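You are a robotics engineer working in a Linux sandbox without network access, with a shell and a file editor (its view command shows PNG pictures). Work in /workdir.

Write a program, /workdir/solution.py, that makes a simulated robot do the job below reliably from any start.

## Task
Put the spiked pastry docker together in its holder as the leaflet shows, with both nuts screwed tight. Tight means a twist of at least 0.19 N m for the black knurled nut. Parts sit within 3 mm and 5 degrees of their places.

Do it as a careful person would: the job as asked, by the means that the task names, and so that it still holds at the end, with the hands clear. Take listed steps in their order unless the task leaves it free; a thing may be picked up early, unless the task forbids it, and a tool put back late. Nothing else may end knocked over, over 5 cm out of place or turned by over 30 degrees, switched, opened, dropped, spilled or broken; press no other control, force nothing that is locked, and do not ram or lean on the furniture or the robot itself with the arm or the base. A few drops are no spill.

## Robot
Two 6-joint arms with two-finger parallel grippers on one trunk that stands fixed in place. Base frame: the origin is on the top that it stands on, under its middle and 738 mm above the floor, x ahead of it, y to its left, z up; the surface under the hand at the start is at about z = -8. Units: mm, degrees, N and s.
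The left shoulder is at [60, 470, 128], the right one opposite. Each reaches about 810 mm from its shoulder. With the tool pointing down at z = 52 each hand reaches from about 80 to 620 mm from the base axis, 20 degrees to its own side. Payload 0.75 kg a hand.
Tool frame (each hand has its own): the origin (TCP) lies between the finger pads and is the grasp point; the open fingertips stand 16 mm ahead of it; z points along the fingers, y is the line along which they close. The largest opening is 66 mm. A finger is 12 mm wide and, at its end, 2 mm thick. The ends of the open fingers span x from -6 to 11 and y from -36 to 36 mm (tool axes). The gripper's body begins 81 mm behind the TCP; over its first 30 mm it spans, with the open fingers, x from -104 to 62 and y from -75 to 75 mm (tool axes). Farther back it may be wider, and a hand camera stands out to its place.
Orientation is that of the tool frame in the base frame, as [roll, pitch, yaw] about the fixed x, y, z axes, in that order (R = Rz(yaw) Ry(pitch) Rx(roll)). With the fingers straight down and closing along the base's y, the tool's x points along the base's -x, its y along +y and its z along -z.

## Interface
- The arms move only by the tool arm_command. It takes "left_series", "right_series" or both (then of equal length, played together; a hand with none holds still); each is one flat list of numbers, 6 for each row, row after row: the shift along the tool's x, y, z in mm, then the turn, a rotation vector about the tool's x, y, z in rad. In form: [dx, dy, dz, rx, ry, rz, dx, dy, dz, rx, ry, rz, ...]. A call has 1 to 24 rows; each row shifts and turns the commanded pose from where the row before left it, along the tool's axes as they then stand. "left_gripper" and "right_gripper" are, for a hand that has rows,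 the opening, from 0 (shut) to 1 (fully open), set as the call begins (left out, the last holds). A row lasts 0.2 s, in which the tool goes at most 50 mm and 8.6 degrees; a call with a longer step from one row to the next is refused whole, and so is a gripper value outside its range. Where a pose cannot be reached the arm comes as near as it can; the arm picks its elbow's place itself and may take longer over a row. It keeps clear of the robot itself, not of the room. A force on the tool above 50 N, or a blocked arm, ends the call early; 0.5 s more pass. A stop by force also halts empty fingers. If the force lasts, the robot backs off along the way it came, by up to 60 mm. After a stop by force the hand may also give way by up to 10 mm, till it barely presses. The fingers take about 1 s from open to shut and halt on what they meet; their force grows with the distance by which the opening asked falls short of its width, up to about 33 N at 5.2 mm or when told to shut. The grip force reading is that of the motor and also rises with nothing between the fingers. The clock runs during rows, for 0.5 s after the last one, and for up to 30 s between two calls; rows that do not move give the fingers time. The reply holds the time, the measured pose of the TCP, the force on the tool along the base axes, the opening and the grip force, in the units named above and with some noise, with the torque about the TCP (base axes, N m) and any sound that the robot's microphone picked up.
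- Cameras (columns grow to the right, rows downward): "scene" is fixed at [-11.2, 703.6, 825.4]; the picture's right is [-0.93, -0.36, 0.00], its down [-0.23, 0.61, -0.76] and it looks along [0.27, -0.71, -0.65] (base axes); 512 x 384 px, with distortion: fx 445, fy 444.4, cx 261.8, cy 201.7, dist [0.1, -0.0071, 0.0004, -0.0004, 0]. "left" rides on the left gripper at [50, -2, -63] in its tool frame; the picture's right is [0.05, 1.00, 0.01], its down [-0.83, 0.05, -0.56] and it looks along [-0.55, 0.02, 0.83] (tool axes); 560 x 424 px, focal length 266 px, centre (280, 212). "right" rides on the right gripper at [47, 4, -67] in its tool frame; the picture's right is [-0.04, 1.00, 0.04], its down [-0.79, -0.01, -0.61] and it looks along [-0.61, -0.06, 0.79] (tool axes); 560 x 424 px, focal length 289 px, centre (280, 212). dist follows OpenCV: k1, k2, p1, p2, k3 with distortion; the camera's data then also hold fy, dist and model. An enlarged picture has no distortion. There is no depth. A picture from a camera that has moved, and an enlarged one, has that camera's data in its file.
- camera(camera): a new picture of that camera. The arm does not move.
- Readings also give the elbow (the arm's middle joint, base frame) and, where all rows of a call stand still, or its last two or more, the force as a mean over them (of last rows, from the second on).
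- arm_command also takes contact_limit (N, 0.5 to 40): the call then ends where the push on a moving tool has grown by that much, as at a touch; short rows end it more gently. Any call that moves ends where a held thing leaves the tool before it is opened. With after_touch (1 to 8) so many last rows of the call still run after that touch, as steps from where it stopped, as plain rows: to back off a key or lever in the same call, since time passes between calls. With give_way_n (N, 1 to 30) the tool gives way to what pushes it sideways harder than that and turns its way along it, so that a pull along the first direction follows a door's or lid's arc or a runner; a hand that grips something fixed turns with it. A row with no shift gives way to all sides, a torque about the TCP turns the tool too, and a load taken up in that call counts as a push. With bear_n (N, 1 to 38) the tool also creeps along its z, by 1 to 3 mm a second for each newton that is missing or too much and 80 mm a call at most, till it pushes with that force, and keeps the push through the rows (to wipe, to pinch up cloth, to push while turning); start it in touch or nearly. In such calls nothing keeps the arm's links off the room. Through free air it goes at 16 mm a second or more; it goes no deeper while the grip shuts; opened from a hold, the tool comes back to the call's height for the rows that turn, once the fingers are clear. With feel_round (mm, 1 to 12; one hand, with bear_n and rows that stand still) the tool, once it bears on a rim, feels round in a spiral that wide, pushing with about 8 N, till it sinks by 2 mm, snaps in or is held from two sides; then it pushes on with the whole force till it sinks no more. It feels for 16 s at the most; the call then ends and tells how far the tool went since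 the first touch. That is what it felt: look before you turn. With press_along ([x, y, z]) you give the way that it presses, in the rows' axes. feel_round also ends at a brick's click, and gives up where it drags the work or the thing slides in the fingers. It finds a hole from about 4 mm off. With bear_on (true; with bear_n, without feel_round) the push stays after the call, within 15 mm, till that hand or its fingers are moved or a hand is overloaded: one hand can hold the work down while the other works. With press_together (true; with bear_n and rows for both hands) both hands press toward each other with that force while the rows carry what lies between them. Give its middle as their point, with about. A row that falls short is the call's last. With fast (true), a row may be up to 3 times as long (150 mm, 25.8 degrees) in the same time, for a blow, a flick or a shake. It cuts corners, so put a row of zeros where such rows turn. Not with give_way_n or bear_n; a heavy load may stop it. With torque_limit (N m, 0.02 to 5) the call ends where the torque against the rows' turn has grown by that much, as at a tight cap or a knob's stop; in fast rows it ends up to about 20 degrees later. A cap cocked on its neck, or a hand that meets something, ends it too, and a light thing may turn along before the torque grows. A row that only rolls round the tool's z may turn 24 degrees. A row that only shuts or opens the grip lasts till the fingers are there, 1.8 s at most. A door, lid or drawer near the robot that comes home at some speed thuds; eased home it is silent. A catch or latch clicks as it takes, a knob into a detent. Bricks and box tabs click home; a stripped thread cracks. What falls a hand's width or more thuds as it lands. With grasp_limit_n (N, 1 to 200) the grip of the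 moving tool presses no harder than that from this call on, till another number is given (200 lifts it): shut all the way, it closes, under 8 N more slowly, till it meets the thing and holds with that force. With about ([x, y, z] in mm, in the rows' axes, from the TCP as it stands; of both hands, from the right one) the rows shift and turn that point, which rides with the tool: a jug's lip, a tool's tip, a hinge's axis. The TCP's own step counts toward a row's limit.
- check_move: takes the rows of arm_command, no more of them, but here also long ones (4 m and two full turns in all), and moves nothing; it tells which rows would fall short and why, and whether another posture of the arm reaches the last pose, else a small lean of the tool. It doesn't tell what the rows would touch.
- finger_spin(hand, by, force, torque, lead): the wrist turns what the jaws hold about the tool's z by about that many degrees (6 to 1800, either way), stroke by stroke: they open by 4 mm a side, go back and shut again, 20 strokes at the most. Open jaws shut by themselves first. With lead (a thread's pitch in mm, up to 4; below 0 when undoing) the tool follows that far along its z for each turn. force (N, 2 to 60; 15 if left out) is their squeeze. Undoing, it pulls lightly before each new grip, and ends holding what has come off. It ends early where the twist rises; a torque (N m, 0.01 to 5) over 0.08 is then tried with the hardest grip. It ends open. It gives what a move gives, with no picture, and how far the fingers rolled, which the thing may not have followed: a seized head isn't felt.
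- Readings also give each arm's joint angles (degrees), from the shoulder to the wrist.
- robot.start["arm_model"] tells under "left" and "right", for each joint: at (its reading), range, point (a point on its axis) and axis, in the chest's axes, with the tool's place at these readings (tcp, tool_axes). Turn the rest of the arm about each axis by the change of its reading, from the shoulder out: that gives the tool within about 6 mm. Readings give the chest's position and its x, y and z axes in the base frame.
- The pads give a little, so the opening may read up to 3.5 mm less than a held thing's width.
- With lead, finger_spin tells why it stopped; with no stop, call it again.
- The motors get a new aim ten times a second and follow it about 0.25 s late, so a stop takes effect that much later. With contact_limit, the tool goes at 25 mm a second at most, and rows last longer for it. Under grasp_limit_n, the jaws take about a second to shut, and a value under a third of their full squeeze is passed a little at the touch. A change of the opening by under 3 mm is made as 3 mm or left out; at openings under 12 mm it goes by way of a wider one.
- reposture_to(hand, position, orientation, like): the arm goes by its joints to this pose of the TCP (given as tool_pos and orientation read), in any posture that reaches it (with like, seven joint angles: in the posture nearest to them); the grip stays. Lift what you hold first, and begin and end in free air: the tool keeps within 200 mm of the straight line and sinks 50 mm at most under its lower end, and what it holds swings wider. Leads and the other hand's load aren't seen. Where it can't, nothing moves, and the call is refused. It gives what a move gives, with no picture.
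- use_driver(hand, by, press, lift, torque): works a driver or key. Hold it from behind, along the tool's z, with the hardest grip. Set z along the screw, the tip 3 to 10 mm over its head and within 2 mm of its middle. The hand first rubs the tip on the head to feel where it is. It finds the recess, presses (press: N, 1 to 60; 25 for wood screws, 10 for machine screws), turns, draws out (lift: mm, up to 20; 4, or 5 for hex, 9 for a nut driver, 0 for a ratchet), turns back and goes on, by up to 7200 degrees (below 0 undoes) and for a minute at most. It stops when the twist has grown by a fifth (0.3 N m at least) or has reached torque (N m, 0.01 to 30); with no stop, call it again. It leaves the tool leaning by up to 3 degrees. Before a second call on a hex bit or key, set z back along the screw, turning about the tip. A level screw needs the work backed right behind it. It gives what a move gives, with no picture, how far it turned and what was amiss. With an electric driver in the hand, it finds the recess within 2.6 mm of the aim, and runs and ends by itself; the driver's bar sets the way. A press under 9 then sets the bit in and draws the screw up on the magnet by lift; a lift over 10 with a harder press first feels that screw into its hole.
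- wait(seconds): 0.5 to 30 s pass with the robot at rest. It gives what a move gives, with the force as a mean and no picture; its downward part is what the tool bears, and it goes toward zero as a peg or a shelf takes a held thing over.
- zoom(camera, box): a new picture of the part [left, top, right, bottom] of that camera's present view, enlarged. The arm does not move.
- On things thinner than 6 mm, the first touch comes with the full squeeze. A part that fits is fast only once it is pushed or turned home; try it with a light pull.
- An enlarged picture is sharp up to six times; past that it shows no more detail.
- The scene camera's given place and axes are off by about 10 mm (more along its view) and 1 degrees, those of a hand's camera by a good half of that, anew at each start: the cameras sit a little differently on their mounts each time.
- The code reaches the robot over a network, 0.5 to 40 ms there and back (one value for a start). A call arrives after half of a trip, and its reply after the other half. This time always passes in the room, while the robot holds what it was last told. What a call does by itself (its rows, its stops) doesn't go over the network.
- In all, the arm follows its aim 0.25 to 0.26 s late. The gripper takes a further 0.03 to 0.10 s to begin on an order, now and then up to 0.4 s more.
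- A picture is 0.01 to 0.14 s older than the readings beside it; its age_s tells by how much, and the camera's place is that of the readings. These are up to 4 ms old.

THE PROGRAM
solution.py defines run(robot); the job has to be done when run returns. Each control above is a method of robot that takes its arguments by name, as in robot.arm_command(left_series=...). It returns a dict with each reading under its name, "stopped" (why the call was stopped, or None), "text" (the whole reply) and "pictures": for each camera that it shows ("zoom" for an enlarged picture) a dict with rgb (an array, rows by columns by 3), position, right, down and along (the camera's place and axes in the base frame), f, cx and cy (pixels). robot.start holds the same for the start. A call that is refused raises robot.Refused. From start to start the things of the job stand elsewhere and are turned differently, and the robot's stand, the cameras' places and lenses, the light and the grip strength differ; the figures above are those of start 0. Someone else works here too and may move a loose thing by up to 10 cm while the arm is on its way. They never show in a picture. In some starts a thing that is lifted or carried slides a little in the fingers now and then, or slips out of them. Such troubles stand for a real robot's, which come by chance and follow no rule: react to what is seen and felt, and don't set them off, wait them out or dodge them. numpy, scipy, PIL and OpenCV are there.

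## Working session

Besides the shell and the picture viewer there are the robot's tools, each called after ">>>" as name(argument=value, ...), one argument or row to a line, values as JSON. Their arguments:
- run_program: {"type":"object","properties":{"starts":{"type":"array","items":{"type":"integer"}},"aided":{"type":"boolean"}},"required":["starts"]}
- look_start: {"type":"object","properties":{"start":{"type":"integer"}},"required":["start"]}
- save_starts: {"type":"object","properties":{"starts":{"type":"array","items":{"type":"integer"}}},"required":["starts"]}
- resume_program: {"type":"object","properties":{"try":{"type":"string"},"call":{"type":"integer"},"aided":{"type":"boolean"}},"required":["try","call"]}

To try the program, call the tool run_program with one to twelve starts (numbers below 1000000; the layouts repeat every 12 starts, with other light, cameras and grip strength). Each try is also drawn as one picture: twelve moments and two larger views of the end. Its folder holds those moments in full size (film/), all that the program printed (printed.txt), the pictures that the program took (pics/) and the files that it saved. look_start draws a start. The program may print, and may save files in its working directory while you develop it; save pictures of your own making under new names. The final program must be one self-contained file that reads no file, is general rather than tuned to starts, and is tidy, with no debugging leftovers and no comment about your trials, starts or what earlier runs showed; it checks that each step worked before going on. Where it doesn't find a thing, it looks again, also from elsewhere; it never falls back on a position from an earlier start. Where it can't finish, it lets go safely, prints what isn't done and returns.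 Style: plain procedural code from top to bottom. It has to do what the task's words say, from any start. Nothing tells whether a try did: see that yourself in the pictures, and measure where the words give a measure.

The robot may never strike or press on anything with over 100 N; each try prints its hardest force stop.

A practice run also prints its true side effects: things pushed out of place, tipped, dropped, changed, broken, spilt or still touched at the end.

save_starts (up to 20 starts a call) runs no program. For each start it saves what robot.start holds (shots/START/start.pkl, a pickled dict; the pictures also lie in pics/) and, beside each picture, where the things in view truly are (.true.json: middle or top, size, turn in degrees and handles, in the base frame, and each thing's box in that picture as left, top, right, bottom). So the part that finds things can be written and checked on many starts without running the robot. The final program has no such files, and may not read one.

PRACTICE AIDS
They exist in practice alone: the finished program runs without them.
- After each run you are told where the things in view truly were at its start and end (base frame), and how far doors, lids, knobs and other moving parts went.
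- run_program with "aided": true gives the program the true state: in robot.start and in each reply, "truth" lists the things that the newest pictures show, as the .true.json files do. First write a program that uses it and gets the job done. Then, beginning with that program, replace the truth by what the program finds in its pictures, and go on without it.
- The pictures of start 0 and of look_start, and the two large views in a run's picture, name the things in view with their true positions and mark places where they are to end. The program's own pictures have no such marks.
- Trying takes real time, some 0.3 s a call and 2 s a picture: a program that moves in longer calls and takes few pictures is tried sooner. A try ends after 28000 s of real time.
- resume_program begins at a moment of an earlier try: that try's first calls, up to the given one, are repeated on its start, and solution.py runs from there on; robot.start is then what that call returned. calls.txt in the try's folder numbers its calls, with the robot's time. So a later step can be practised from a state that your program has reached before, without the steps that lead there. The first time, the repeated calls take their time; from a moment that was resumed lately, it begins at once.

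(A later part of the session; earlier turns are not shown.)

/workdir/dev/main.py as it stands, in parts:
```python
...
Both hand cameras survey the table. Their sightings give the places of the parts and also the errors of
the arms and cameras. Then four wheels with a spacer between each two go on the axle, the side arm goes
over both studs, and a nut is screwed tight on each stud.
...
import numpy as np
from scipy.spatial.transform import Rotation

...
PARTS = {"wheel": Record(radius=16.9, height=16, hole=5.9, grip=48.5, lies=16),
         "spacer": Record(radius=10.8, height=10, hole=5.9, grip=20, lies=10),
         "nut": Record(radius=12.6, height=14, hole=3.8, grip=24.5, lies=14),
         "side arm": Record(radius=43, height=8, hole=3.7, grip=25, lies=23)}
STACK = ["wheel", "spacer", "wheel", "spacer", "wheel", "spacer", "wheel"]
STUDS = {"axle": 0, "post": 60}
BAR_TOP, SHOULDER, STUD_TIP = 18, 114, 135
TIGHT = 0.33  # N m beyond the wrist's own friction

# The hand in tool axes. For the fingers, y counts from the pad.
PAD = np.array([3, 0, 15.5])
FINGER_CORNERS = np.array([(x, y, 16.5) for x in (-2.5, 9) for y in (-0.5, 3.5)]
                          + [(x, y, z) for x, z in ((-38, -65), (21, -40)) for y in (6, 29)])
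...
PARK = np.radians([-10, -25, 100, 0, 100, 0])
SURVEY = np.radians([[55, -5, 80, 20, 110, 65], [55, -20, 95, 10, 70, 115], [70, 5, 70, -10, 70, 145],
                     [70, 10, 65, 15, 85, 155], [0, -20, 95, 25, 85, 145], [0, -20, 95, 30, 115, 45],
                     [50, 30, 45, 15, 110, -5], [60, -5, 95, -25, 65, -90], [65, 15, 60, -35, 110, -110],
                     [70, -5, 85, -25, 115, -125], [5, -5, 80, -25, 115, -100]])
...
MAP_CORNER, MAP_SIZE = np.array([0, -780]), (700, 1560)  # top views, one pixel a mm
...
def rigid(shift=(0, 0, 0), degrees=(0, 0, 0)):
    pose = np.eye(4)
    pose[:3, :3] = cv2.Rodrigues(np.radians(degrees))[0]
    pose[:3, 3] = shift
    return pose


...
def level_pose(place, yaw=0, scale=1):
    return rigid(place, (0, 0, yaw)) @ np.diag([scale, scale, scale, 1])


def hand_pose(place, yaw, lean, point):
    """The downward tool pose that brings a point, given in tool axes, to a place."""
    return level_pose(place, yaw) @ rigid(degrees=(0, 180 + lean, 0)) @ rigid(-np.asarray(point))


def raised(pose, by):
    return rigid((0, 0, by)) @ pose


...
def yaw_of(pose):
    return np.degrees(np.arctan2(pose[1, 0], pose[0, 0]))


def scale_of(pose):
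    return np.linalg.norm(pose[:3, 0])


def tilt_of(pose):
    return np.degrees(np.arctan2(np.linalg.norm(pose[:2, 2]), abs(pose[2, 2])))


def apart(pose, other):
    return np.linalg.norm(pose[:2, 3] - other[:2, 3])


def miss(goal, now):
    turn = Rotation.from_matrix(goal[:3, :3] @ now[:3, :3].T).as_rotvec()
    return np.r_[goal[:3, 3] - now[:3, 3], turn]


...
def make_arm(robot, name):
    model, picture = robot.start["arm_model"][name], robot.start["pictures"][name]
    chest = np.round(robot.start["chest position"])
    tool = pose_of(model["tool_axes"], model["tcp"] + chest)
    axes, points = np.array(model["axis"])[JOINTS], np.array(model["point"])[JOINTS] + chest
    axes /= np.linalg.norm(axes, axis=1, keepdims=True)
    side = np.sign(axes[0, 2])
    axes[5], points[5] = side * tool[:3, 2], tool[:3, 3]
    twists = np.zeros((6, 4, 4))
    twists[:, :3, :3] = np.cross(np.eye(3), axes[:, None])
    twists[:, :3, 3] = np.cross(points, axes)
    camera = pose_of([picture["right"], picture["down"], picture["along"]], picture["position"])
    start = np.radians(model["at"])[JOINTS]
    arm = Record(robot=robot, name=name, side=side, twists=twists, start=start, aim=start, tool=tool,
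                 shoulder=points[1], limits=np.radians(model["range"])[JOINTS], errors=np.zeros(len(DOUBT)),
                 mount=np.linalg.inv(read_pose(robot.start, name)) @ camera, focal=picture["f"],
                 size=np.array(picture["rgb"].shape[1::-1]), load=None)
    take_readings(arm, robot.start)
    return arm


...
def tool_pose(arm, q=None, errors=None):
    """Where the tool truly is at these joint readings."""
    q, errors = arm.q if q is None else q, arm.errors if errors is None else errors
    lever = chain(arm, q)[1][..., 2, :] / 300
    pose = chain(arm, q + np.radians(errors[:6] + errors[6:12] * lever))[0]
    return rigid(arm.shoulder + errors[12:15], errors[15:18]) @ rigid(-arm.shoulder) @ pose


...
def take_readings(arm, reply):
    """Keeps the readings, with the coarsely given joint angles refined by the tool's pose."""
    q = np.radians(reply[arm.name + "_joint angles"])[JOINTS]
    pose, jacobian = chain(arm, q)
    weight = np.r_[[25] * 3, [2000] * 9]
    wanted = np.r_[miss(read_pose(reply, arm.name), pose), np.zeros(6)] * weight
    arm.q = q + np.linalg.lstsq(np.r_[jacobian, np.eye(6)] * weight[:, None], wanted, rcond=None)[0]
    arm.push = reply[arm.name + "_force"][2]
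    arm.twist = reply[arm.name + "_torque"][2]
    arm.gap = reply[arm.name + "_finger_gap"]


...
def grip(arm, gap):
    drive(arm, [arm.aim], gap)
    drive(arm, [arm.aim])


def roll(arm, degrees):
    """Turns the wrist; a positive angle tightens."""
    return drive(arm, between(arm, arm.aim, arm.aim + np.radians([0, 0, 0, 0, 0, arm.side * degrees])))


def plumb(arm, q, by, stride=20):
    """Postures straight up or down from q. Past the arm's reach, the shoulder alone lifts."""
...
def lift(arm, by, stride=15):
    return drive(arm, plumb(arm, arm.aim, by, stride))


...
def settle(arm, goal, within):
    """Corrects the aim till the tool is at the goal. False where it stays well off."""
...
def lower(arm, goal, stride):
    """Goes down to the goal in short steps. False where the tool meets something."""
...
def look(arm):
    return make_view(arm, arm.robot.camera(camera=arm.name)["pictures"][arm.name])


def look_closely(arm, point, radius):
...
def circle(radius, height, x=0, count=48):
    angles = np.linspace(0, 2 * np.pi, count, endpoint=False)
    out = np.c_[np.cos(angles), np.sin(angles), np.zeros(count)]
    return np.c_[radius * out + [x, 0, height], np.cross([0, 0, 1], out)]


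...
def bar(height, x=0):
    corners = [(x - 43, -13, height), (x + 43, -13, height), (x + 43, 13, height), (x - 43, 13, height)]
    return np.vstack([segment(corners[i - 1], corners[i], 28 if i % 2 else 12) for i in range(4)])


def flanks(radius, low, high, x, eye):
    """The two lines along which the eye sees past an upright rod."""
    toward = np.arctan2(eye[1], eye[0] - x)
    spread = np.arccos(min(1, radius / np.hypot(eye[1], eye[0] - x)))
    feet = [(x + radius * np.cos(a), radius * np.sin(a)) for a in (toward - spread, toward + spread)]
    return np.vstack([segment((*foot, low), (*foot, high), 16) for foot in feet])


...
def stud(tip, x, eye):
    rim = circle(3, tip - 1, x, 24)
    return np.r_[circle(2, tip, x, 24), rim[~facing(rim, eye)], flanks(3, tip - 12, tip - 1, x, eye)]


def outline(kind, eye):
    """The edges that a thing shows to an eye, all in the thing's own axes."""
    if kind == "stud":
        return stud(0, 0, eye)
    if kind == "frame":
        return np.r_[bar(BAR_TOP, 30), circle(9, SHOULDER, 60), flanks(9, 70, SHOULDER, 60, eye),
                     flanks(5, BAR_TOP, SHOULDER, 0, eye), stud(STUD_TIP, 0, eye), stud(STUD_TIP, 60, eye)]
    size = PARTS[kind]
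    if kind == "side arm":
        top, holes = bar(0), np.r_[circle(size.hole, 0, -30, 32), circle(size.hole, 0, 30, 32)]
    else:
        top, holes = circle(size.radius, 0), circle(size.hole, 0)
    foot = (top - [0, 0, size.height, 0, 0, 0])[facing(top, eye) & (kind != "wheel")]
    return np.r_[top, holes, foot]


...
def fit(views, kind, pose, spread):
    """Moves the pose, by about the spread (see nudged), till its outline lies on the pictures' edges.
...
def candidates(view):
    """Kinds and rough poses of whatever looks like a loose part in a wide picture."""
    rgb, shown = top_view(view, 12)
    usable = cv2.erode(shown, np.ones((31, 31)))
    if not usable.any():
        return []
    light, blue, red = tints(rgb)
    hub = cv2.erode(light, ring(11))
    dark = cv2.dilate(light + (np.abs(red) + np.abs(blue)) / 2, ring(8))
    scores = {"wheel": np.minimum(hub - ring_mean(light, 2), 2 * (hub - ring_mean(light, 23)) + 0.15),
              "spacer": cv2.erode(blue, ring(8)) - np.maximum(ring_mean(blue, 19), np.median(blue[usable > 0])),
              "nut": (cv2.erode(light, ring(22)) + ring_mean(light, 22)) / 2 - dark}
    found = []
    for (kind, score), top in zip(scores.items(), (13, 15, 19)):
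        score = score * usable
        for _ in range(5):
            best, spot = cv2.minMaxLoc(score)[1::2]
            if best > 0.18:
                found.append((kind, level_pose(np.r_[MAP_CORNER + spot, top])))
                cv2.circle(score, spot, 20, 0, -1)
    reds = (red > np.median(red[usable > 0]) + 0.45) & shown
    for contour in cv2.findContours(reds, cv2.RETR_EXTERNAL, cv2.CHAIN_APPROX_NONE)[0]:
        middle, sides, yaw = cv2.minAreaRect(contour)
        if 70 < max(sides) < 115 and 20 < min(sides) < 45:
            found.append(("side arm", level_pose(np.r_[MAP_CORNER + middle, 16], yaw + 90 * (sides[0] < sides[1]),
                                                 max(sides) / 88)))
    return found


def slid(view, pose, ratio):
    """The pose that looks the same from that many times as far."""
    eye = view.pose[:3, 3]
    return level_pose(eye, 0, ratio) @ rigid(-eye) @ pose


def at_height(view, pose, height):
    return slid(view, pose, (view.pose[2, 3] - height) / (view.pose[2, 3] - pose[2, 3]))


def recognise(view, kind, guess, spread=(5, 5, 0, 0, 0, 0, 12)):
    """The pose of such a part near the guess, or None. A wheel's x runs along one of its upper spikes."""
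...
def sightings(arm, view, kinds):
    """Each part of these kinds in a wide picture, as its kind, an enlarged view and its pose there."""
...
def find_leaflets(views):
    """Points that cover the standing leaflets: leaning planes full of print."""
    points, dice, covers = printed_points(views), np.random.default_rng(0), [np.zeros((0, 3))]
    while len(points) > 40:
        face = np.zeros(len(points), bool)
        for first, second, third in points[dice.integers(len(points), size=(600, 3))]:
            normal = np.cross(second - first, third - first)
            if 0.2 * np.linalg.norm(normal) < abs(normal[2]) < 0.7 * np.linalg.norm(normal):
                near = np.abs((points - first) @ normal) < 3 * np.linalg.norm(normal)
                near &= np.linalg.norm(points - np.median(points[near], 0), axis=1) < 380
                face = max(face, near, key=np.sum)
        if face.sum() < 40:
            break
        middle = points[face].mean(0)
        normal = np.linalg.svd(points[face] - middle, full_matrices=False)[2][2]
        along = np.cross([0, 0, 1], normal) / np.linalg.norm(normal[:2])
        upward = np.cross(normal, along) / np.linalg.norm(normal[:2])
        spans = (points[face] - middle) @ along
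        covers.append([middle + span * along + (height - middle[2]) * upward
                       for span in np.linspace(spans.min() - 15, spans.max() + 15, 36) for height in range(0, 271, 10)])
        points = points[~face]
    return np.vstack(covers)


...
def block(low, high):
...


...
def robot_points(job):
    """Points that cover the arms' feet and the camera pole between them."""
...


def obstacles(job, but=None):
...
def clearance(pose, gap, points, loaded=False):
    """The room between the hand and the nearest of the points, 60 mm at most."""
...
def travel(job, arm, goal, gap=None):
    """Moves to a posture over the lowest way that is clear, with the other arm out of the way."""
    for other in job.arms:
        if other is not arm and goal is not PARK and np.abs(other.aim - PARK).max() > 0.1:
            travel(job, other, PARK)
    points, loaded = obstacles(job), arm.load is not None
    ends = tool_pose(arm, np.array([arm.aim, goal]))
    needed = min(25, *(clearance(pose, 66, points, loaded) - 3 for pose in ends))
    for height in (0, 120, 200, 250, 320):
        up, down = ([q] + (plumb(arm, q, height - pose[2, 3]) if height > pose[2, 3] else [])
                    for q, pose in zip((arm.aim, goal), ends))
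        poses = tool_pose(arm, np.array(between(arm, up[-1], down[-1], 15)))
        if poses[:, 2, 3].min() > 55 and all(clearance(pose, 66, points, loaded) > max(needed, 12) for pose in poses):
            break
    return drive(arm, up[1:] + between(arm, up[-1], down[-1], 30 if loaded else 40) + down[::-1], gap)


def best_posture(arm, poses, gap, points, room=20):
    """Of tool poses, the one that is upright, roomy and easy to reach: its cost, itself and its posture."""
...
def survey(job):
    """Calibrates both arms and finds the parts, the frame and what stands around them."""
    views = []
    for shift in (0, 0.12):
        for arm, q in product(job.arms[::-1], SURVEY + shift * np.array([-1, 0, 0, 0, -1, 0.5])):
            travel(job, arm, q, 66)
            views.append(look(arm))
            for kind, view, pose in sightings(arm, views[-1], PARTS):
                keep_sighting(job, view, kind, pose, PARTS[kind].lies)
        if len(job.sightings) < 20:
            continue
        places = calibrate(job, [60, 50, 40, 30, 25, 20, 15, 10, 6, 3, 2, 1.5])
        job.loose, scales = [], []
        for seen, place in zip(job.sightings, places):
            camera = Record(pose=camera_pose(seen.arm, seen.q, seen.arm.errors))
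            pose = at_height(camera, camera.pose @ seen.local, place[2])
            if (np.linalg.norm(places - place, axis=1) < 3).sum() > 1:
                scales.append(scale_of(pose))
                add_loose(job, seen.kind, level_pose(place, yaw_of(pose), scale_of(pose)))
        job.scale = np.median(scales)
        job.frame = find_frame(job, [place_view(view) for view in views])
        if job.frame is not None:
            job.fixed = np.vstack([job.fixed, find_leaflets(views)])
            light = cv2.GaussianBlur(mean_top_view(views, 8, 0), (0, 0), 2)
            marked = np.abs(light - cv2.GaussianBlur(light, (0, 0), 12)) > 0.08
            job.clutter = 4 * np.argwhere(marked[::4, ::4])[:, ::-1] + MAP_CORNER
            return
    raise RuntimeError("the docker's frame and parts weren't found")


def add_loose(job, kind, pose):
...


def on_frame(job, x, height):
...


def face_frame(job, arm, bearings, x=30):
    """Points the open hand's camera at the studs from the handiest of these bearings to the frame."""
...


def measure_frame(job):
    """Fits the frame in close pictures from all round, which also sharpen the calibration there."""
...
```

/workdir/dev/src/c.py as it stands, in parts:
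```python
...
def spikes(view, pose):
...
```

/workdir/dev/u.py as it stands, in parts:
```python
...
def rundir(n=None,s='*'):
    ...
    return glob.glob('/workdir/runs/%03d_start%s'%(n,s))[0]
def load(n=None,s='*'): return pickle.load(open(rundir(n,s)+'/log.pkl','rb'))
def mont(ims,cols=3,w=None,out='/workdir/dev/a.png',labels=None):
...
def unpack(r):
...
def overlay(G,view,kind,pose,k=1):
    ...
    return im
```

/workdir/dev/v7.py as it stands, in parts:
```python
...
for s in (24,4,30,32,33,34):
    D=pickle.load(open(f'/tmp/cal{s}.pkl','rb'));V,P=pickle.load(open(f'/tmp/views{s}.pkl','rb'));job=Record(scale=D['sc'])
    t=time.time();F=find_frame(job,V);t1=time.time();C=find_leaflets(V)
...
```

```bash
cd /workdir/dev && cat > w2.py <<'EOF'
from u import *
own=('spiked wheel','blue spacer','side arm','black knurled nut')
def rep(s,T):
    d=sorted((round(np.linalg.norm(np.subtract(a['centre'],b['centre'])[:2])),a['name'],a['centre'][:2],b['centre'],b['yaw']) for a in T.values() if a['name'] in own for b in T.values() if b['name']=='press base')
    if d: print(s,d[0])
for s in range(20):
    T={}
    for f in glob.glob(f'../shots/{s}/pics/*.true.json'):
        for t in json.load(open(f))['things']: T[(t['name'],tuple(t['centre']))]=t
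    rep(s,T)
for s in (24,4,30,32,33,34): rep(s,pickle.load(open(f'/tmp/cal{s}.pkl','rb'))['T'])
exec(open('main.py').read())
a=pickle.load(open(f'/tmp/cal24.pkl','rb'))['job'].arms[1]
print(tool_pose(a,PARK)[:3,3],tool_pose(a,SURVEY)[:,:3,3])
EOF
python3 w2.py; cat ../runs/018_start24/printed.txt | head; tail -5 ../runs/018_start24/calls.txt | cut -c1-300; python3 - <<'EOF'
import sys; sys.path.insert(0,'/workdir/dev')
from u import *
for l in load(11):
    if l['k']=='note': print(l['t'][:170])
EOF
```

```text
2 (487, 'spiked wheel', [312.0, 77.0], [308.0, 564.0, 92.0], -153.0)
5 (402, 'spiked wheel', [317.0, 191.0], [306.0, 593.0, 86.0], -88.0)
8 (495, 'spiked wheel', [374.0, 17.0], [269.0, 501.0, 92.0], -86.0)
14 (486, 'spiked wheel', [312.0, 77.0], [309.0, 563.0, 92.0], -153.0)
24 (538, 'blue spacer', [431.0, 96.0], [309.0, 620.0, 86.0], -92.0)
4 (578, 'spiked wheel', [377.0, 129.0], [302.0, 702.0, 83.0], -121.0)
30 (520, 'spiked wheel', [209.0, 166.0], [403.0, 648.0, 79.0], -76.0)
32 (495, 'spiked wheel', [374.0, 17.0], [269.0, 501.0, 92.0], -86.0)
33 (484, 'spiked wheel', [476.0, 173.0], [292.0, 621.0, 80.0], -114.0)
34 (562, 'spiked wheel', [235.0, 85.0], [208.0, 646.0, 88.0], -102.0)
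[285.48 507.18 308.77] [[178.91 193.59 332.4 ]
 [236.08 165.9  351.63]
 [261.11  31.4  340.21]
 [173.23  22.72 317.13]
 [362.   386.3  345.98]
 [257.08 380.59 346.04]
 [326.76  86.65 253.18]
 [335.78 158.14 268.62]
 [325.16 164.96 316.4 ]
 [222.25 248.75 313.13]
 [342.33 521.74 332.63]]
177 189.7 s zoom
178 190.0 s zoom
179 190.2 s zoom
180 190.5 s zoom
181 194.3 s arm_command
servo 6 [ 0.02  0.66 -0.26]
servo 2 [ 0.41  0.39 -0.86]
at [-0.41 -0.39  0.86] cmd [-2.43 -2.26 -2.18] F [0.5, -0.4, 3.2] T [0.01, 0.11, 0.05] gap 46.0 0.0 {}
shut [-0.76 -0.37 -0.01] cmd [-2.43 -2.26 -2.18] F [0.4, 2.3, 4.3] T [-0.08, 0.19, 0.04] gap 24.5 31.1 {}
up [ 221.23 -401.41  185.46] cmd [ 221.94 -400.    188.62] F [1.4, -1.8, -2.8] T [0.05, -0.09, 0.05] gap 24.5 31.0 {}
   truth [('de arm', [220.0, -404.0, 178.0], 1)]
servo 13 [ 0.59  0.96 -0.7 ]
corr [-1.07  0.61  0.  ]
servo 6 [-0.06  0.25  0.5 ]
   truth [('de arm', [287.0, -95.0, 134.0], 0), (' frame', [282.0, -149.0, 66.0], 0)]
dn [-0.66  0.49  0.63] cmd [-3.04  0.4   0.94] F [2.0, 3.0, 2.0] T [-0.07, 0.02, 0.03] gap 24.5 30.6 {}
dn [-0.58  0.48 -1.31] cmd [-3.04  0.38 -2.06] F [1.0, 1.8, 1.8] T [-0.08, 0.02, 0.01] gap 24.5 30.5 {}
dn [-0.68  0.37 -3.11] cmd [-3.04  0.36 -5.05] F [0.1, 1.9, 2.0] T [-0.09, 0.04, -0.01] gap 24.5 31.6 {}
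dn [-0.51  0.37 -5.52] cmd [-3.05  0.33 -8.05] F [0.3, 0.8, 2.1] T [-0.09, 0.01, -0.02] gap 24.5 31.2 {}
dn [-0.5   0.56 -7.73] cmd [ -3.05   0.31 -11.04] F [0.4, -0.5, 2.3] T [-0.11, 0.04, -0.05] gap 24.5 30.9 {}
dn [ -0.52   0.61 -11.3 ] cmd [ -3.06   0.29 -14.04] F [0.1, 1.0, 2.0] T [-0.13, 0.02, -0.05] gap 24.5 31.4 {}
dn [ -0.61   0.39 -14.3 ] cmd [ -3.06   0.26 -17.03] F [-0.7, 0.6, 2.1] T [-0.1, 0.02, -0.06] gap 24.5 30.6 {}
dn [ -0.43   0.47 -17.33] cmd [ -3.07   0.24 -20.03] F [-0.1, 0.2, 2.9] T [-0.13, 0.03, -0.04] gap 24.5 31.1 {}
dn [ -1.    -0.05 -20.41] cmd [ -3.08   0.22 -23.02] F [0.1, 1.2, 3.2] T [-0.16, -0.01, -0.06] gap 24.5 31.1 {}
dn [ -0.92   0.46 -20.65] cmd [ -3.08   0.19 -26.02] F [0.1, 2.6, 7.9] T [-0.45, 0.1, -0.09] gap 24.5 31.2 {}
   truth [('de arm', [286.0, -94.0, 111.0], 1), (' frame', [282.0, -149.0, 66.0], 0)]
open [ -0.72  -0.16 -23.4 ] cmd [ -3.08   0.19 -26.02] F [-0.5, 0.8, 2.1] T [-0.06, 0.08, 0.0] gap 46.6 0.1 {}
   truth [('de arm', [286.0, -94.0, 111.0], 0), (' frame', [282.0, -149.0, 66.0], 0)]
servo 10 [0.02 0.13 0.54]
servo 2 [-0.23  0.16 -0.44]
at [ 0.23 -0.16  0.44] cmd [-3.59 -1.04 -4.28] F [0.1, 0.1, 2.1] T [-0.05, 0.07, -0.01] gap 46.6 0.0 {}
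shut [ 0.83 -0.22 -0.2 ] cmd [-3.59 -1.04 -4.28] F [2.0, 0.5, 4.1] T [-0.07, 0.06, 0.02] gap 24.5 30.6 {}
up [ 341.23 -266.41  170.14] cmd [ 340.54 -264.45  176.58] F [1.4, -0.8, -3.4] T [0.04, -0.03, 0.06] gap 24.5 30.8 {}
   truth [('ed nut', [343.0, -267.0, 161.0], 2)]
servo 3 [ 0.13 -0.2  -0.07]
corr [-0.5  0.   0. ]
servo 11 [ 0.11 -0.04  0.95]
   truth [('de arm', [286.0, -94.0, 111.0], 0), ('ed nut', [290.0, -65.0, 137.0], 1)]
dn [0.67 1.17 2.1 ] cmd [-0.96  1.56  5.66] F [2.6, 4.9, 0.1] T [-0.13, 0.0, -0.09] gap 24.5 31.0 {}
dn [ 0.87  1.67 -0.51] cmd [-0.96  1.54  2.67] F [2.3, 3.7, 1.3] T [-0.11, 0.02, -0.02] gap 24.5 31.3 {}
dn [ 0.56  1.26 -2.71] cmd [-0.95  1.52 -0.33] F [2.4, 4.3, 3.3] T [-0.15, 0.01, -0.06] gap 24.5 31.3 {}
dn [ 0.48  1.24 -4.42] cmd [-0.95  1.49 -3.32] F [1.1, 3.6, 2.0] T [-0.12, 0.03, -0.05] gap 24.5 30.6 {}
dn [ 0.18  1.02 -7.54] cmd [-0.95  1.47 -6.32] F [1.2, 3.7, 1.7] T [-0.07, 0.02, -0.02] gap 24.5 30.8 {}
dn [ 0.29  1.12 -8.43] cmd [-0.95  1.45 -9.32] F [1.6, 4.7, 6.0] T [-0.33, 0.1, -0.06] gap 24.5 30.8 {}
dn [ 0.17  1.21 -8.58] cmd [ -0.95   1.42 -12.31] F [1.4, 3.6, 10.0] T [-0.36, 0.14, 0.02] gap 24.5 30.8 {}
   truth [('de arm', [287.0, -93.0, 111.0], 0), ('ed nut', [290.0, -64.0, 127.0], 0)]
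spin [  0.1   -2.33 -10.12] cmd [ -0.95   1.42 -12.31] F [-1.6, -3.3, -1.5] T [0.07, 0.0, 0.03] gap 38.8 0.0 {'fingers rolled': 578.0, 'strokes': 8}
153.8 None [60.2, 20.8, 0.0, 79.1, 2.6, 77.5, 159.5]
   truth [('de arm', [287.0, -93.0, 111.0], 0), ('ed nut', [290.0, -64.0, 125.0], 0)]
spin [ -4.49   3.9  -20.2 ] cmd [ -0.95   1.42 -12.31] F [-1.1, 2.0, 1.9] T [-0.11, 0.02, -0.09] gap 22.8 18.0 {'fingers rolled': 193.0, 'strokes': 5}
242.6 the grip shut on nothing [60.3, 22.4, 0.0, 78.6, 4.5, 77.3, 95.3]
   truth [('de arm', [292.0, -95.0, 111.0], 2), ('ed nut', [294.0, -66.0, 126.0], 2)]
spin [ -4.49   3.9  -20.2 ] cmd [ -0.95   1.42 -12.31] F [-1.8, 1.1, 2.7] T [-0.14, 0.0, -0.1] gap 22.8 18.0 {'fingers rolled': 0.0, 'strokes': 0}
244.7 the jaws are shut, and hold nothing [60.3, 22.4, 0.0, 78.6, 4.5, 77.3, 95.3]
   truth [('de arm', [292.0, -95.0, 111.0], 2), ('ed nut', [294.0, -66.0, 126.0], 2)]
spin [ -4.48   3.9  -20.2 ] cmd [ -0.95   1.42 -12.31] F [-1.7, 1.8, 2.7] T [-0.14, 0.01, -0.03] gap 22.7 18.3 {'fingers rolled': 0.0, 'strokes': 0}
246.8 the jaws are shut, and hold nothing [60.3, 22.4, 0.0, 78.6, 4.5, 77.3, 95.3]
   truth [('de arm', [292.0, -95.0, 111.0], 2), ('ed nut', [294.0, -66.0, 126.0], 2)]
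open [ -2.11   2.61 -20.05] cmd [ -4.48   3.9  -20.2 ] F [-0.8, 0.2, 1.4] T [-0.02, 0.05, -0.08] gap 46.7 0.1 {}
   truth [('de arm', [287.0, -95.0, 111.0], 0), ('ed nut', [290.0, -65.0, 125.0], 0)]
servo 3 [-0.11  0.63  0.17]
servo 11 [-0.23  0.54 -0.37]
at [ 0.23 -0.54  0.37] cmd [-7.18  8.99 -4.11] F [-2.0, -5.2, 11.8] T [-0.37, -0.14, -0.09] gap 46.1 0.1 {}
shut [4.61 0.6  0.09] cmd [-7.18  8.99 -4.11] F [-0.5, -4.0, 4.1] T [-0.15, -0.11, 0.09] gap 23.8 31.3 {}
up [ 374.98 -144.02  163.29] cmd [ 371.15 -137.98  176.77] F [0.9, -0.2, -3.1] T [0.08, -0.02, 0.04] gap 23.8 30.7 {}
   truth [('ed nut', [376.0, -145.0, 150.0], 1)]
servo 8 [-0.18 -0.27 -0.27]
corr [-1.64 -1.78  0.  ]
servo 2 [-0.44  0.13 -0.52]
   truth [('de arm', [287.0, -95.0, 111.0], 0), ('ed nut', [290.0, -65.0, 125.0], 0), ('ed nut', [284.0, -125.0, 135.0], 0), (' frame', [281.0, -149.0, 66.0], 0)]
dn [ 0.05 -0.16  2.01] cmd [-6.73  3.28  6.5 ] F [3.6, 4.6, 0.4] T [-0.07, 0.09, -0.05] gap 23.8 31.1 {}
dn [-0.51 -0.34 -0.18] cmd [-6.74  3.26  3.5 ] F [3.3, 5.1, 0.5] T [-0.06, 0.06, -0.07] gap 23.8 31.5 {}
dn [-0.05  0.15 -1.82] cmd [-6.74  3.24  0.51] F [2.0, 2.7, 1.6] T [-0.07, 0.07, -0.04] gap 23.8 31.2 {}
dn [-0.55 -0.09 -4.73] cmd [-6.75  3.21 -2.49] F [2.0, 4.3, -0.7] T [0.1, 0.03, -0.04] gap 23.8 31.3 {}
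dn [-0.44  0.23 -5.04] cmd [-6.75  3.19 -5.48] F [2.7, 4.8, 6.6] T [-0.37, 0.23, -0.06] gap 23.8 31.4 {}
dn [-0.35  0.45 -5.17] cmd [-6.76  3.17 -8.48] F [1.5, 2.9, 7.2] T [-0.39, 0.24, -0.05] gap 23.8 30.6 {}
   truth [('de arm', [287.0, -95.0, 111.0], 0), ('ed nut', [290.0, -65.0, 125.0], 0), ('ed nut', [284.0, -124.0, 127.0], 0), (' frame', [281.0, -149.0, 66.0], 0)]
spin [  2.13   2.81 -14.42] cmd [-6.76  3.17 -8.48] F [-0.6, -0.2, 1.0] T [0.01, -0.09, 0.06] gap 66.0 0.1 {'fingers rolled': 361.0, 'strokes': 4}
349.7 None [56.2, 11.4, 0.0, 93.8, 4.2, 72.1, 175.1]
   truth [('de arm', [286.0, -94.0, 111.0], 0), ('ed nut', [290.0, -64.0, 125.0], 0), ('ed nut', [284.0, -123.0, 126.0], 0), (' frame', [281.0, -149.0, 66.0], 0)]
spin [  1.96   2.62 -14.93] cmd [-6.76  3.17 -8.48] F [0.2, 1.0, 2.9] T [0.08, 0.08, 0.11] gap 25.6 17.2 {'fingers rolled': 0.0, 'strokes': 0}
359.0 the jaws are shut, and hold nothing [56.2, 11.4, 0.0, 93.9, 4.1, 71.9, 175.0]
   truth [('de arm', [287.0, -95.0, 112.0], 13), ('ed nut', [290.0, -65.0, 125.0], 0), ('ed nut', [284.0, -124.0, 126.0], 0), (' frame', [281.0, -149.0, 66.0], 0)]
spin [  2.64   3.34 -14.66] cmd [-6.76  3.17 -8.48] F [1.8, 3.1, 2.7] T [0.01, -0.01, 0.18] gap 24.8 18.2 {'fingers rolled': 0.0, 'strokes': 0}
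361.0 the jaws are shut, and hold nothing [56.2, 11.4, 0.0, 93.9, 4.1, 71.7, 174.6]
   truth [('de arm', [287.0, -94.0, 112.0], 12), ('ed nut', [291.0, -65.0, 125.0], 0), ('ed nut', [285.0, -124.0, 126.0], 1), (' frame', [281.0, -149.0, 66.0], 0)]
spin [ 3.4   1.79 -9.17] cmd [-6.76  3.17 -8.48] F [1.0, 2.0, 2.0] T [-0.09, 0.01, 0.05] gap 66.0 0.1 {'fingers rolled': 281.0, 'strokes': 7}
441.3 None [56.0, 10.9, 0.0, 93.5, 4.1, 72.5, 154.8]
   truth [('de arm', [287.0, -93.0, 111.0], 0), ('ed nut', [290.0, -64.0, 125.0], 0), ('ed nut', [284.0, -123.0, 125.0], 0), (' frame', [281.0, -148.0, 66.0], 0)]
open [ 2.78  1.88 -9.18] cmd [ 3.4   1.79 -9.17] F [0.4, 0.7, 1.4] T [0.03, -0.07, 0.04] gap 46.0 0.1 {}
   truth [('de arm', [287.0, -93.0, 111.0], 0), ('ed nut', [290.0, -64.0, 125.0], 0), ('ed nut', [284.0, -123.0, 125.0], 0), (' frame', [281.0, -148.0, 66.0], 0)]
```

```bash
cd /workdir/dev && python3 - <<'EOF'
s=open('main.py').read()
s=s.replace('''        spans = (points[face] - middle) @ along
        covers.append([middle + span * along + (height - middle[2]) * upward
                       for span in np.linspace(spans.min() - 15, spans.max() + 15, 36) for height in range(0, 271, 10)])
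        points = points[~face]
''','''        spans = np.sort((points[face] - middle) @ along)
        spans = max(np.split(spans, np.flatnonzero(np.diff(spans) > 70) + 1), key=len)
        covers.append([middle + span * along + (height - middle[2]) * upward
                       for span in np.linspace(spans[0] - 15, spans[-1] + 15, 36) for height in range(0, 271, 10)])
        points = points[~face & (KDTree(covers[-1]).query(points)[0] > 40)]
''')
s=s.replace("from scipy.spatial.transform","from scipy.spatial import KDTree\nfrom scipy.spatial.transform")
s=s.replace('''np.r_[MAP_CORNER + middle, 16], yaw + 90 * (sides[0] < sides[1]),
                                                 max(sides) / 88)))''','''np.r_[MAP_CORNER + middle, 16], yaw + 90 * (sides[0] < sides[1]),
                                                 max(sides) / 88)))''')
s=s.replace('''    arm.twist = reply[arm.name + "_torque"][2]''','''    arm.twist = -pose[:3, 2] @ reply[arm.name + "_torque"]''')
s=s.replace('''    for height in (0, 120, 200, 250, 320):
''','''    lowest = np.clip(ends[:, 2, 3].max(), 130 if apart(*ends) > 60 else 60, 260)
    for height in np.linspace(lowest, 320, 6):
''').replace('''if poses[:, 2, 3].min() > 55 and all(''','''if all(''')
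s=s.replace('''            job.clutter = 4 * np.argwhere(marked[::4, ::4])[:, ::-1] + MAP_CORNER
''','''            marks = 4 * np.argwhere(marked[::4, ::4])[:, ::-1] + MAP_CORNER
            job.clutter = marks[KDTree([part.pose[:2, 3] for part in job.loose]).query(marks)[0] > 40]
''')
s+='''

# ---------------------------------------------------------------- fetching parts

def located(job, view, kind, pose):
    """A sighted part's pose at the distance that its size tells, set on the table if it is about there."""
    pose = slid(view, pose, job.scale / scale_of(pose))
    tops = job.scale * np.array([PARTS[kind].lies, PARTS[kind].height])
    top = tops[np.abs(tops - pose[2, 3]).argmin()]
    if abs(pose[2, 3] - top) < 0.04 * view.pose[2, 3]:
        pose = at_height(view, pose, top)
    return level_pose(pose[:3, 3], yaw_of(pose), job.scale)


def search(job, kind, near):
    """Looks for one more loose part of a kind, first around a pose and then over the whole table."""
    known, stations = len(job.loose), []
    for arm, yaw in product(job.arms, (0, 120, 240)):
        poses = [hand_pose(near[:3, 3] * [1, 1, 0], yaw + turn, lean, (-80, 0, 210))
                 for turn in (-40, 0, 40) for lean in (0, 15, -15)]
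        stations.append((arm, best_posture(arm, poses, 66, obstacles(job))[2]))
    for arm, q in stations + list(product(job.arms, SURVEY)):
        if q is not None and len(job.loose) == known and travel(job, arm, q, 66):
            for _, view, pose in sightings(arm, look(arm), [kind]):
                pose = located(job, view, kind, pose)
                if 0 < pose[2, 3] < 60 and apart(pose, job.frame) > 15:
                    add_loose(job, kind, pose)


def opening(job, kind):
    return min(66, PARTS[kind].grip * job.scale + 16)


def nearest(arm, poses):
    return min(poses, key=lambda pose: np.linalg.norm(miss(pose, tool_pose(arm))[3:]))


def grasps(job, part):
    """The tool poses that can take a part. A wheel is taken by two of its upper spikes."""
    foot = part.pose[:3, 3] - [0, 0, PARTS[part.kind].height * job.scale]
    step = {"wheel": 45, "side arm": 180}.get(part.kind, 15)
    return [hand_pose(foot + [0, 0, 1.5 + abs(lean) / 10], yaw_of(part.pose) + yaw, lean, PAD)
            for yaw in range(0, 360, step) for lean in (0, 12, -12, 24, -24)]


def best_grasp(job, arm, part):
    return best_posture(arm, grasps(job, part), opening(job, part.kind), obstacles(job, but=part))


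def pick(job, arm, part):
    """Takes a loose part after a close look at it. False where it has gone or isn't caught."""
    size, q = PARTS[part.kind], best_grasp(job, arm, part)[2]
    part.misses += 1
    if q is None or not travel(job, arm, plumb(arm, q, 50)[-1], opening(job, part.kind)):
        return False
    view = look_closely(arm, part.pose[:3, 3], size.radius + 18)
    pose = recognise(view, part.kind, part.pose)
    if pose is None:
        job.loose = [other for other in job.loose if other is not part]
        search(job, part.kind, part.pose)
        return False
    part.pose = located(job, view, part.kind, pose)
    goal = nearest(arm, grasps(job, part))
    if lower(arm, raised(goal, 24), 10) and settle(arm, raised(goal, 22), 1):
        lower(arm, goal, 5)
    if np.linalg.norm(miss(goal, tool_pose(arm))[:3]) < 3.5:
        grip(arm, 0)
        if abs(arm.gap - size.grip * job.scale) < 4:
            job.loose = [other for other in job.loose if other is not part]
            arm.load = Record(kind=part.kind, hold=np.linalg.inv(tool_pose(arm)) @ part.pose)
            arm.load.hold[1, 3] = 0
        else:
            grip(arm, opening(job, part.kind))
    lift(arm, 50)
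    return arm.load is not None


def check_load(arm):
    """Measures how the held part sits in the fingers. False where it isn't seen there."""
    kind, pose = arm.load.kind, tool_pose(arm) @ arm.load.hold
    view = look_closely(arm, pose[:3, 3], PARTS[kind].radius + 12)
    swing = 4 * (kind == "side arm")
    pose = fit([view], kind, pose, (4, 4, 3, 0, 0, swing, 0))[0]
    pose, support = fit([view], kind, pose, (1.5, 1.5, 1.5, 8, 8, swing / 2, 0))
    if support < 0.45:
        return False
    arm.load.hold = np.linalg.inv(tool_pose(arm)) @ pose
    return True


def placings(arm, seat, step):
    """The tool poses that bring the held part to a seat, turned about its axis in steps of so many degrees."""
    return [seat @ rigid(degrees=(0, 0, yaw)) @ np.linalg.inv(arm.load.hold) for yaw in range(0, 360, step)]


def let_go(job, arm, rise):
    grip(arm, opening(job, arm.load.kind))
    arm.load = None
    lift(arm, rise)


def put_down(job, arm, taker):
    """Lays the held part on a bare spot of the table that the taking arm reaches too."""
    kind, points = arm.load.kind, obstacles(job)
    top = PARTS[kind].height * job.scale
    spots = block((130, -600, top), (450, 600, top))
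    room = KDTree(np.r_[job.clutter, points[:, :2]]).query(spots[:, :2])[0] - PARTS[kind].radius
    stretch = np.max([np.abs(np.linalg.norm((spots - each.shoulder)[:, :2], axis=1) - 350) for each in (arm, taker)], 0)
    costs = stretch + 10 * np.maximum(0, stretch - 180) - 8 * np.minimum(45, room)
    for spot in spots[costs.argsort()[:30]]:
        _, goal, q = best_posture(arm, placings(arm, level_pose(spot, 0, job.scale), 15), opening(job, kind), points)
        if q is not None and arm.gap > 4 and travel(job, arm, plumb(arm, q, 50)[-1]):
            lower(arm, goal, 5)
            add_loose(job, kind, level_pose(spot, yaw_of(goal @ arm.load.hold), job.scale))
            let_go(job, arm, 50)
            return


# ---------------------------------------------------------------- putting it together

def points_beside(job, seat):
    """The obstacles, but for the axle's stack and the stud of this seat."""
    points = obstacles(job)
    return points[KDTree([job.frame[:2, 3], seat[:2, 3]]).query(points[:, :2])[0] > 29]


def reach_cost(job, arm, kind, seat):
    """How awkward it is for an arm to bring such a part over its stud."""
    place = np.r_[seat[:2, 3], (STUD_TIP + 10) * job.scale]
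    poses = [hand_pose(place, yaw_of(seat) + yaw, 0, PAD) for yaw in range(0, 360, 180 if kind == "side arm" else 45)]
    return best_posture(arm, poses, opening(job, kind), job.fixed)[0]


def thread(job, arm, seat):
    """Lowers the held part over its stud and lets it go. False where it didn't go on."""
    kind = arm.load.kind
    step = 180 if kind == "side arm" else 15
    entry = raised(seat, (STUD_TIP + PARTS[kind].height) * job.scale - seat[2, 3])
    depth = 7 if kind == "nut" else min(80, entry[2, 3] - seat[2, 3])  # deeper, the stud would meet the palm
    q = best_posture(arm, placings(arm, raised(entry, -depth), step), opening(job, kind), points_beside(job, seat))[2]
    if q is None or not travel(job, arm, plumb(arm, q, depth + 25)[-1]):
        return False
    for shift in SHIFTS:
        if arm.gap < 4 or not check_load(arm):
            return False
        goal = rigid(shift) @ nearest(arm, placings(arm, entry, step))
        if settle(arm, raised(goal, 5), 0.3) and lower(arm, raised(goal, -6), 2):
            for wiggle in SHIFTS[1:6]:
                lower(arm, rigid(wiggle) @ raised(goal, -depth), 5)
                if tool_pose(arm)[2, 3] < goal[2, 3] - depth + 2.5:
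                    break
                lift(arm, 8)
        sunk = goal[2, 3] - tool_pose(arm)[2, 3]
        if sunk > 3 and (arm.gap < 4 or not check_load(arm) or apart(tool_pose(arm) @ arm.load.hold, seat) < 5):
            let_go(job, arm, sunk + 30)
            return True
        lift(arm, max(0, sunk) + 25)
    return False


def inspect(job, arm, kind, x, top):
    """Looks at the frame from both sides and notes where it stands. Returns the part's pose, or None."""
    views = []
    for side in (1, -1):
        if face_frame(job, arm, side * np.array([90, 60, 120]), x):
            views.append(look_closely(arm, on_frame(job, 30, (top + STUD_TIP) / 2)[:3, 3], 60))
    if not views:
        raise RuntimeError("the frame is out of reach")
    frame, support = fit(views, "studs", job.frame, (2, 2, 0, 0, 0, 2, 0))
    if support > 0.45:
        job.frame = frame
    height, best = PARTS[kind].height, (0.4, None)
    for level in sorted({top, max(top, SHOULDER + height), STUD_TIP + height - 6}):
        pose = fit(views, kind, on_frame(job, x, level), (2, 2, 5, 0, 0, 0, 0))[0]
        pose, support = fit(views, kind, pose, (1, 1, 1, 4, 4, 0, 0))
        best = max(best, (support, pose), key=lambda entry: entry[0])
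    return best[1]


def mount(job, kind, x, top):
    """Brings one part of a kind onto the frame, with its top at that height."""
    for _ in range(12):
        seat = on_frame(job, x, top)
        reach = {arm.name: min(90, reach_cost(job, arm, kind, seat)) for arm in job.arms}
        choices = [(best_grasp(job, arm, part)[0] + reach[arm.name] + 20 * part.misses, arm, part)
                   for arm in job.arms for part in job.loose if part.kind == kind]
        if not choices:
            search(job, kind, seat)
            continue
        _, arm, part = min(choices, key=lambda choice: choice[0])
        if not pick(job, arm, part):
            continue
        if reach[arm.name] < 90 and arm.gap > 4 and thread(job, arm, seat):
            pose = inspect(job, arm, kind, x, top)
            if pose is None:
                search(job, kind, seat)
            elif pose[2, 3] - seat[2, 3] > (10 if kind == "nut" else 3):
                add_loose(job, kind, level_pose(pose[:3, 3], yaw_of(pose), job.scale))
            else:
                job.mounted.append(Record(kind=kind, pose=seat))
                return
            continue
        put_down(job, arm, min(job.arms, key=lambda each: reach[each.name]))
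        if arm.load is not None:
            if arm.gap > 4:
                break
            arm.load = None
            search(job, kind, tool_pose(arm))
    raise RuntimeError(f"a {kind} couldn't be put on")


def roll_range(job, arm, q):
    """The widest range of the wrist in which the hand stays clear, in the order in which it tightens."""
    angles = arm.side * np.radians(np.arange(-165, 166, 5))
    poses = tool_pose(arm, np.c_[np.tile(q[:5], (len(angles), 1)), angles])
    blocked = np.flatnonzero([True] + [clearance(pose, 45, job.fixed) < 15 for pose in poses] + [True])
    widest = np.diff(blocked).argmax()
    return angles[blocked[widest]], angles[blocked[widest + 1] - 2]


def stroke(arm, end, friction):
    """Turns the held nut till the wrist is at that angle. True where the nut came tight before."""
    twists = [0] * 10
    while arm.side * (end - arm.aim[5]) > 0.05:
        roll(arm, min(np.degrees(abs(end - arm.aim[5])), 4 if twists[-1] > 0.1 else 20))
        twists.append(arm.twist - friction)
        if min(twists[-2:]) > TIGHT or min(twists[-10:]) > TIGHT_ENOUGH:
            return True
    return False


def screw(job, x):
    """Runs the nut on a stud down with strokes of the wrist and tightens it."""
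    seat = on_frame(job, x, NUT_TOP)
    arm = min(job.arms, key=lambda each: reach_cost(job, each, "nut", seat))
    place = on_frame(job, x, SIDE_ARM_TOP)[:3, 3] + [0, 0, PAD[2] + 6]
    poses = [hand_pose(place, yaw, 0, (0, 0, 0)) for yaw in range(0, 360, 30)]
    q = best_posture(arm, poses, opening(job, "nut"), job.fixed)[2]
    if q is None:
        raise RuntimeError("a nut is out of reach")
    q[5], end = roll_range(job, arm, q)
    travel(job, arm, plumb(arm, q, 40)[-1], opening(job, "nut"))
    friction = np.median([arm.twist for _ in range(7) if roll(arm, 8)])
    tight, turned = False, 0
    while not tight and turned < 14 * 2 * np.pi:
        roll(arm, arm.side * np.degrees(q[5] - arm.aim[5]))
        goal = hand_pose(place, yaw_of(tool_pose(arm)) + 180, 0, (0, 0, 0))
        lower(arm, goal, 6)
        settle(arm, goal, 0.5)
        grip(arm, 0)
        if abs(arm.gap - PARTS["nut"].grip * job.scale) > 4:
            break
        lift(arm, -1.5)
        tight, turned = stroke(arm, end, friction), turned + abs(end - q[5])
        grip(arm, opening(job, "nut"))
    grip(arm, opening(job, "nut"))
    lift(arm, 50)
    pose = inspect(job, arm, "nut", x, NUT_TOP)
    if not tight or pose is None or pose[2, 3] - seat[2, 3] > 2:
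        raise RuntimeError("a nut couldn't be screwed tight")


def run(robot):
    job = Record(arms=[make_arm(robot, name) for name in ("right", "left")], sightings=[], scale=1.0,
                 frame=None, loose=[], mounted=[], clutter=None)
    job.fixed = robot_points(job)
    try:
        survey(job)
        measure_frame(job)
        for kind, height in zip(STACK, np.cumsum([PARTS[kind].height for kind in STACK])):
            mount(job, kind, STUDS["axle"], BAR_TOP + height)
        mount(job, "side arm", STUDS["post"] / 2, SIDE_ARM_TOP)
        for x in STUDS.values():
            mount(job, "nut", x, NUT_TOP)
            screw(job, x)
        print("The docker is put together and both nuts are tight.")
    except (RuntimeError, robot.Refused) as trouble:
        print(f"Not finished: {trouble}. On the frame: {', '.join(part.kind for part in job.mounted) or 'nothing'}.")
    for arm in job.arms:
        if arm.load is not None:
            put_down(job, arm, arm)
        travel(job, arm, PARK)
'''
s=s.replace('''BAR_TOP, SHOULDER, STUD_TIP = 18, 114, 135
TIGHT = 0.33  # N m beyond the wrist's own friction
''','''BAR_TOP, SHOULDER, SIDE_ARM_TOP, STUD_TIP, NUT_TOP = 18, 114, 122, 135, 136
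TIGHT, TIGHT_ENOUGH = 0.3, 0.23  # N m beyond the wrist's friction; the lower one counts where the pads slip
SHIFTS = [(0, 0, 0)] * 2 + [(size * x, size * y, 0) for size in (1.2, 2.2) for x, y in ((1, 0), (-1, 0), (0, 1), (0, -1))]
''')
s=s.replace('''    if kind == "frame":
        return np.r_[bar(BAR_TOP, 30), circle(9, SHOULDER, 60), flanks(9, 70, SHOULDER, 60, eye),
                     flanks(5, BAR_TOP, SHOULDER, 0, eye), stud(STUD_TIP, 0, eye), stud(STUD_TIP, 60, eye)]
''','''    if kind == "studs":
        return np.r_[stud(STUD_TIP, 0, eye), stud(STUD_TIP, 60, eye)]
    if kind == "frame":
        return np.r_[bar(BAR_TOP, 30), circle(9, SHOULDER, 60), flanks(9, 70, SHOULDER, 60, eye),
                     flanks(5, BAR_TOP, SHOULDER, 0, eye), outline("studs", eye)]
''')
open('main.py','w').write(s)
EOF
cat > src/hook.py <<'EOF'


# ---- development hook ----
import pickle as _pk, traceback as _tb, time as _tm
_F=open('log.pkl','wb');_N=[0,0,0.]
def _put(d): _pk.dump(d,_F);_F.flush()
def _fmt(x):
    if isinstance(x,np.ndarray) and x.shape==(4,4): return '<%.1f %.1f %.1f y%.0f t%.1f s%.3f>'%(*x[:3,3],yaw_of(x),tilt_of(x),scale_of(x))
    if isinstance(x,Record): return getattr(x,'name','') or ((x.kind+_fmt(x.pose)) if hasattr(x,'kind') else '')
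    if isinstance(x,(float,np.ndarray,np.floating)): return str(np.round(x,2)) if np.size(x)<30 else '..'
    if isinstance(x,(tuple,list)): return '('+' '.join(_fmt(y) for y in x)+')' if len(x)<9 else '..'
    return str(x)
def note(*a): _put(dict(k='note',c=_N[0],d=_N[1],time=_N[2],t=' '.join(_fmt(x) for x in a)))
def _pack(r):
    r=dict(r);r['pictures']={k:dict(p,rgb=cv2.imencode('.png',p['rgb'])[1]) for k,p in r.get('pictures',{}).items()};return r
class _Proxy:
    def __init__(s,r): s._r=r;s.start=r.start;s.Refused=r.Refused;_put(dict(k='start',r=_pack(r.start)))
    def __getattr__(s,n):
        def f(**kw):
            r=getattr(s._r,n)(**kw);_N[0]+=1;_N[2]=r.get('time',_N[2]);_put(dict(k='call',c=_N[0],n=n,kw=kw,r=_pack(r)))
            if r.get('stopped'): note('STOPPED',r['stopped'])
            return r
        return f
def _wrap(name,after=None):
    g=globals()[name]
    def f(*a,**k):
        if after is None: note('>',name,*a)
        _N[1]+=1
        try: r=g(*a,**k)
        finally: _N[1]-=1
        if after is None: note('<',name,r)
        else: after(r,*a,**k)
        return r
    globals()[name]=f
def _state(job): return dict(errors=[a.errors for a in job.arms],scale=job.scale,frame=job.frame,loose=[vars(p) for p in job.loose],mounted=[vars(p) for p in job.mounted],fixed=job.fixed,clutter=job.clutter,aim=[a.aim for a in job.arms])
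for _n in 'survey measure_frame search pick put_down thread inspect mount screw stroke'.split(): _wrap(_n)
def _sv(r,job,*a):
    _put(dict(k='job',c=_N[0],job=_state(job)))
    if not a: note('scale',job.scale,'frame',job.frame,len(job.sightings),*job.loose)
for _n in 'survey measure_frame mount screw'.split(): _wrap(_n,_sv)
_wrap('make_view',lambda v,*a: setattr(v,'c',_N[0]))
_wrap('fit',lambda r,views,kind,pose,spread: _put(dict(k='fit',c=_N[0],views=[dict(c=v.c,pose=v.pose,focal=v.focal,centre=v.centre,q=v.q,gap=v.gap,arm=v.arm.name,tool=tool_pose(v.arm,v.q)) for v in views],kind=kind,guess=pose,spread=spread,pose=r[0],support=r[1],by=[f.name for f in _tb.extract_stack() if f.name not in('f','run')])))
_wrap('check_load',lambda r,arm: note('load',r,arm.load.hold,'at',tool_pose(arm)@arm.load.hold,'gap',arm.gap))
_wrap('settle',lambda r,arm,g,w: note('settle',r,miss(g,tool_pose(arm))[:3],'push',arm.push))
_wrap('lower',lambda r,arm,g,w: note('lower',r,miss(g,tool_pose(arm))[:3],'push',arm.push))
_wrap('travel',lambda r,job,arm,*a: (r and job.frame is None) or note('travel',arm.name,r,tool_pose(arm),np.degrees(arm.q).round()))
_run=run
def run(robot):
    np.set_printoptions(precision=2,suppress=True,linewidth=200)
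    try: _run(_Proxy(robot))
    finally: note('cpu',_tm.process_time())
EOF
cat >> u.py <<'EOF'
def stream(n,s='*'):
    f=open(rundir(n,s)+'/log.pkl','rb');L=[]
    while True:
        try: L.append(pickle.load(f))
        except Exception: return L
def fitview(G,L,v):
    l=[l for l in L if l['k']=='call' and l['c']==v['c']][0];p=list(unpack(l['r'])['pictures'].values())[0]
    V=G['Record'](rgb=p['rgb'],truth=l['r'].get('truth'),**v)
    V.free=np.pad(np.ones(np.subtract(V.rgb.shape[:2], 8), np.uint8), 4)
    for side in (-1, 1):
        px=G['project'](V,G['apply'](V.tool,(G['FINGER_CORNERS']+[0,V.gap/2,0])*[1,side,1]));cv2.fillConvexPoly(V.free,cv2.convexHull(px.astype(np.int32)),0)
    return V
EOF
cat > notes.py <<'EOF'
from u import *
import sys,re
L=stream(int(sys.argv[1]),sys.argv[2]);a=int(sys.argv[3]) if len(sys.argv)>3 else 0;b=int(sys.argv[4]) if len(sys.argv)>4 else 1e9
for l in L:
    if l['k']=='note' and a<=l['c']<=b: print(l['c'],int(l['time']),' '*l['d']+re.sub(' +',' ',l['t']))
EOF
cat > fits.py <<'EOF'
# fits.py run start expr cols width
from u import *
import sys
exec(open('main.py').read())
ims=[];lab=[]
for st in sys.argv[2].split(','):
  L=stream(int(sys.argv[1]),st)
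  for l in L:
    if l['k']=='fit' and eval(sys.argv[3],dict(globals(),**l)):
        for v in l['views']:
            ims.append(overlay(globals(),fitview(globals(),L,v),l['kind'],l['pose']));lab.append('%d %s %.2f z%.1f t%.0f'%(v['c'],l['kind'],l['support'],l['pose'][2,3],tilt_of(l['pose'])))
print(len(ims));sl=eval(sys.argv[6]) if len(sys.argv)>6 else slice(0,40)
mont(ims[sl],int(sys.argv[4]),int(sys.argv[5]),labels=lab[sl])
EOF
cat main.py src/hook.py > ../solution.py; python3 -m pyflakes main.py 2>&1 | head
```

```text
python3.13: No module named pyflakes
```

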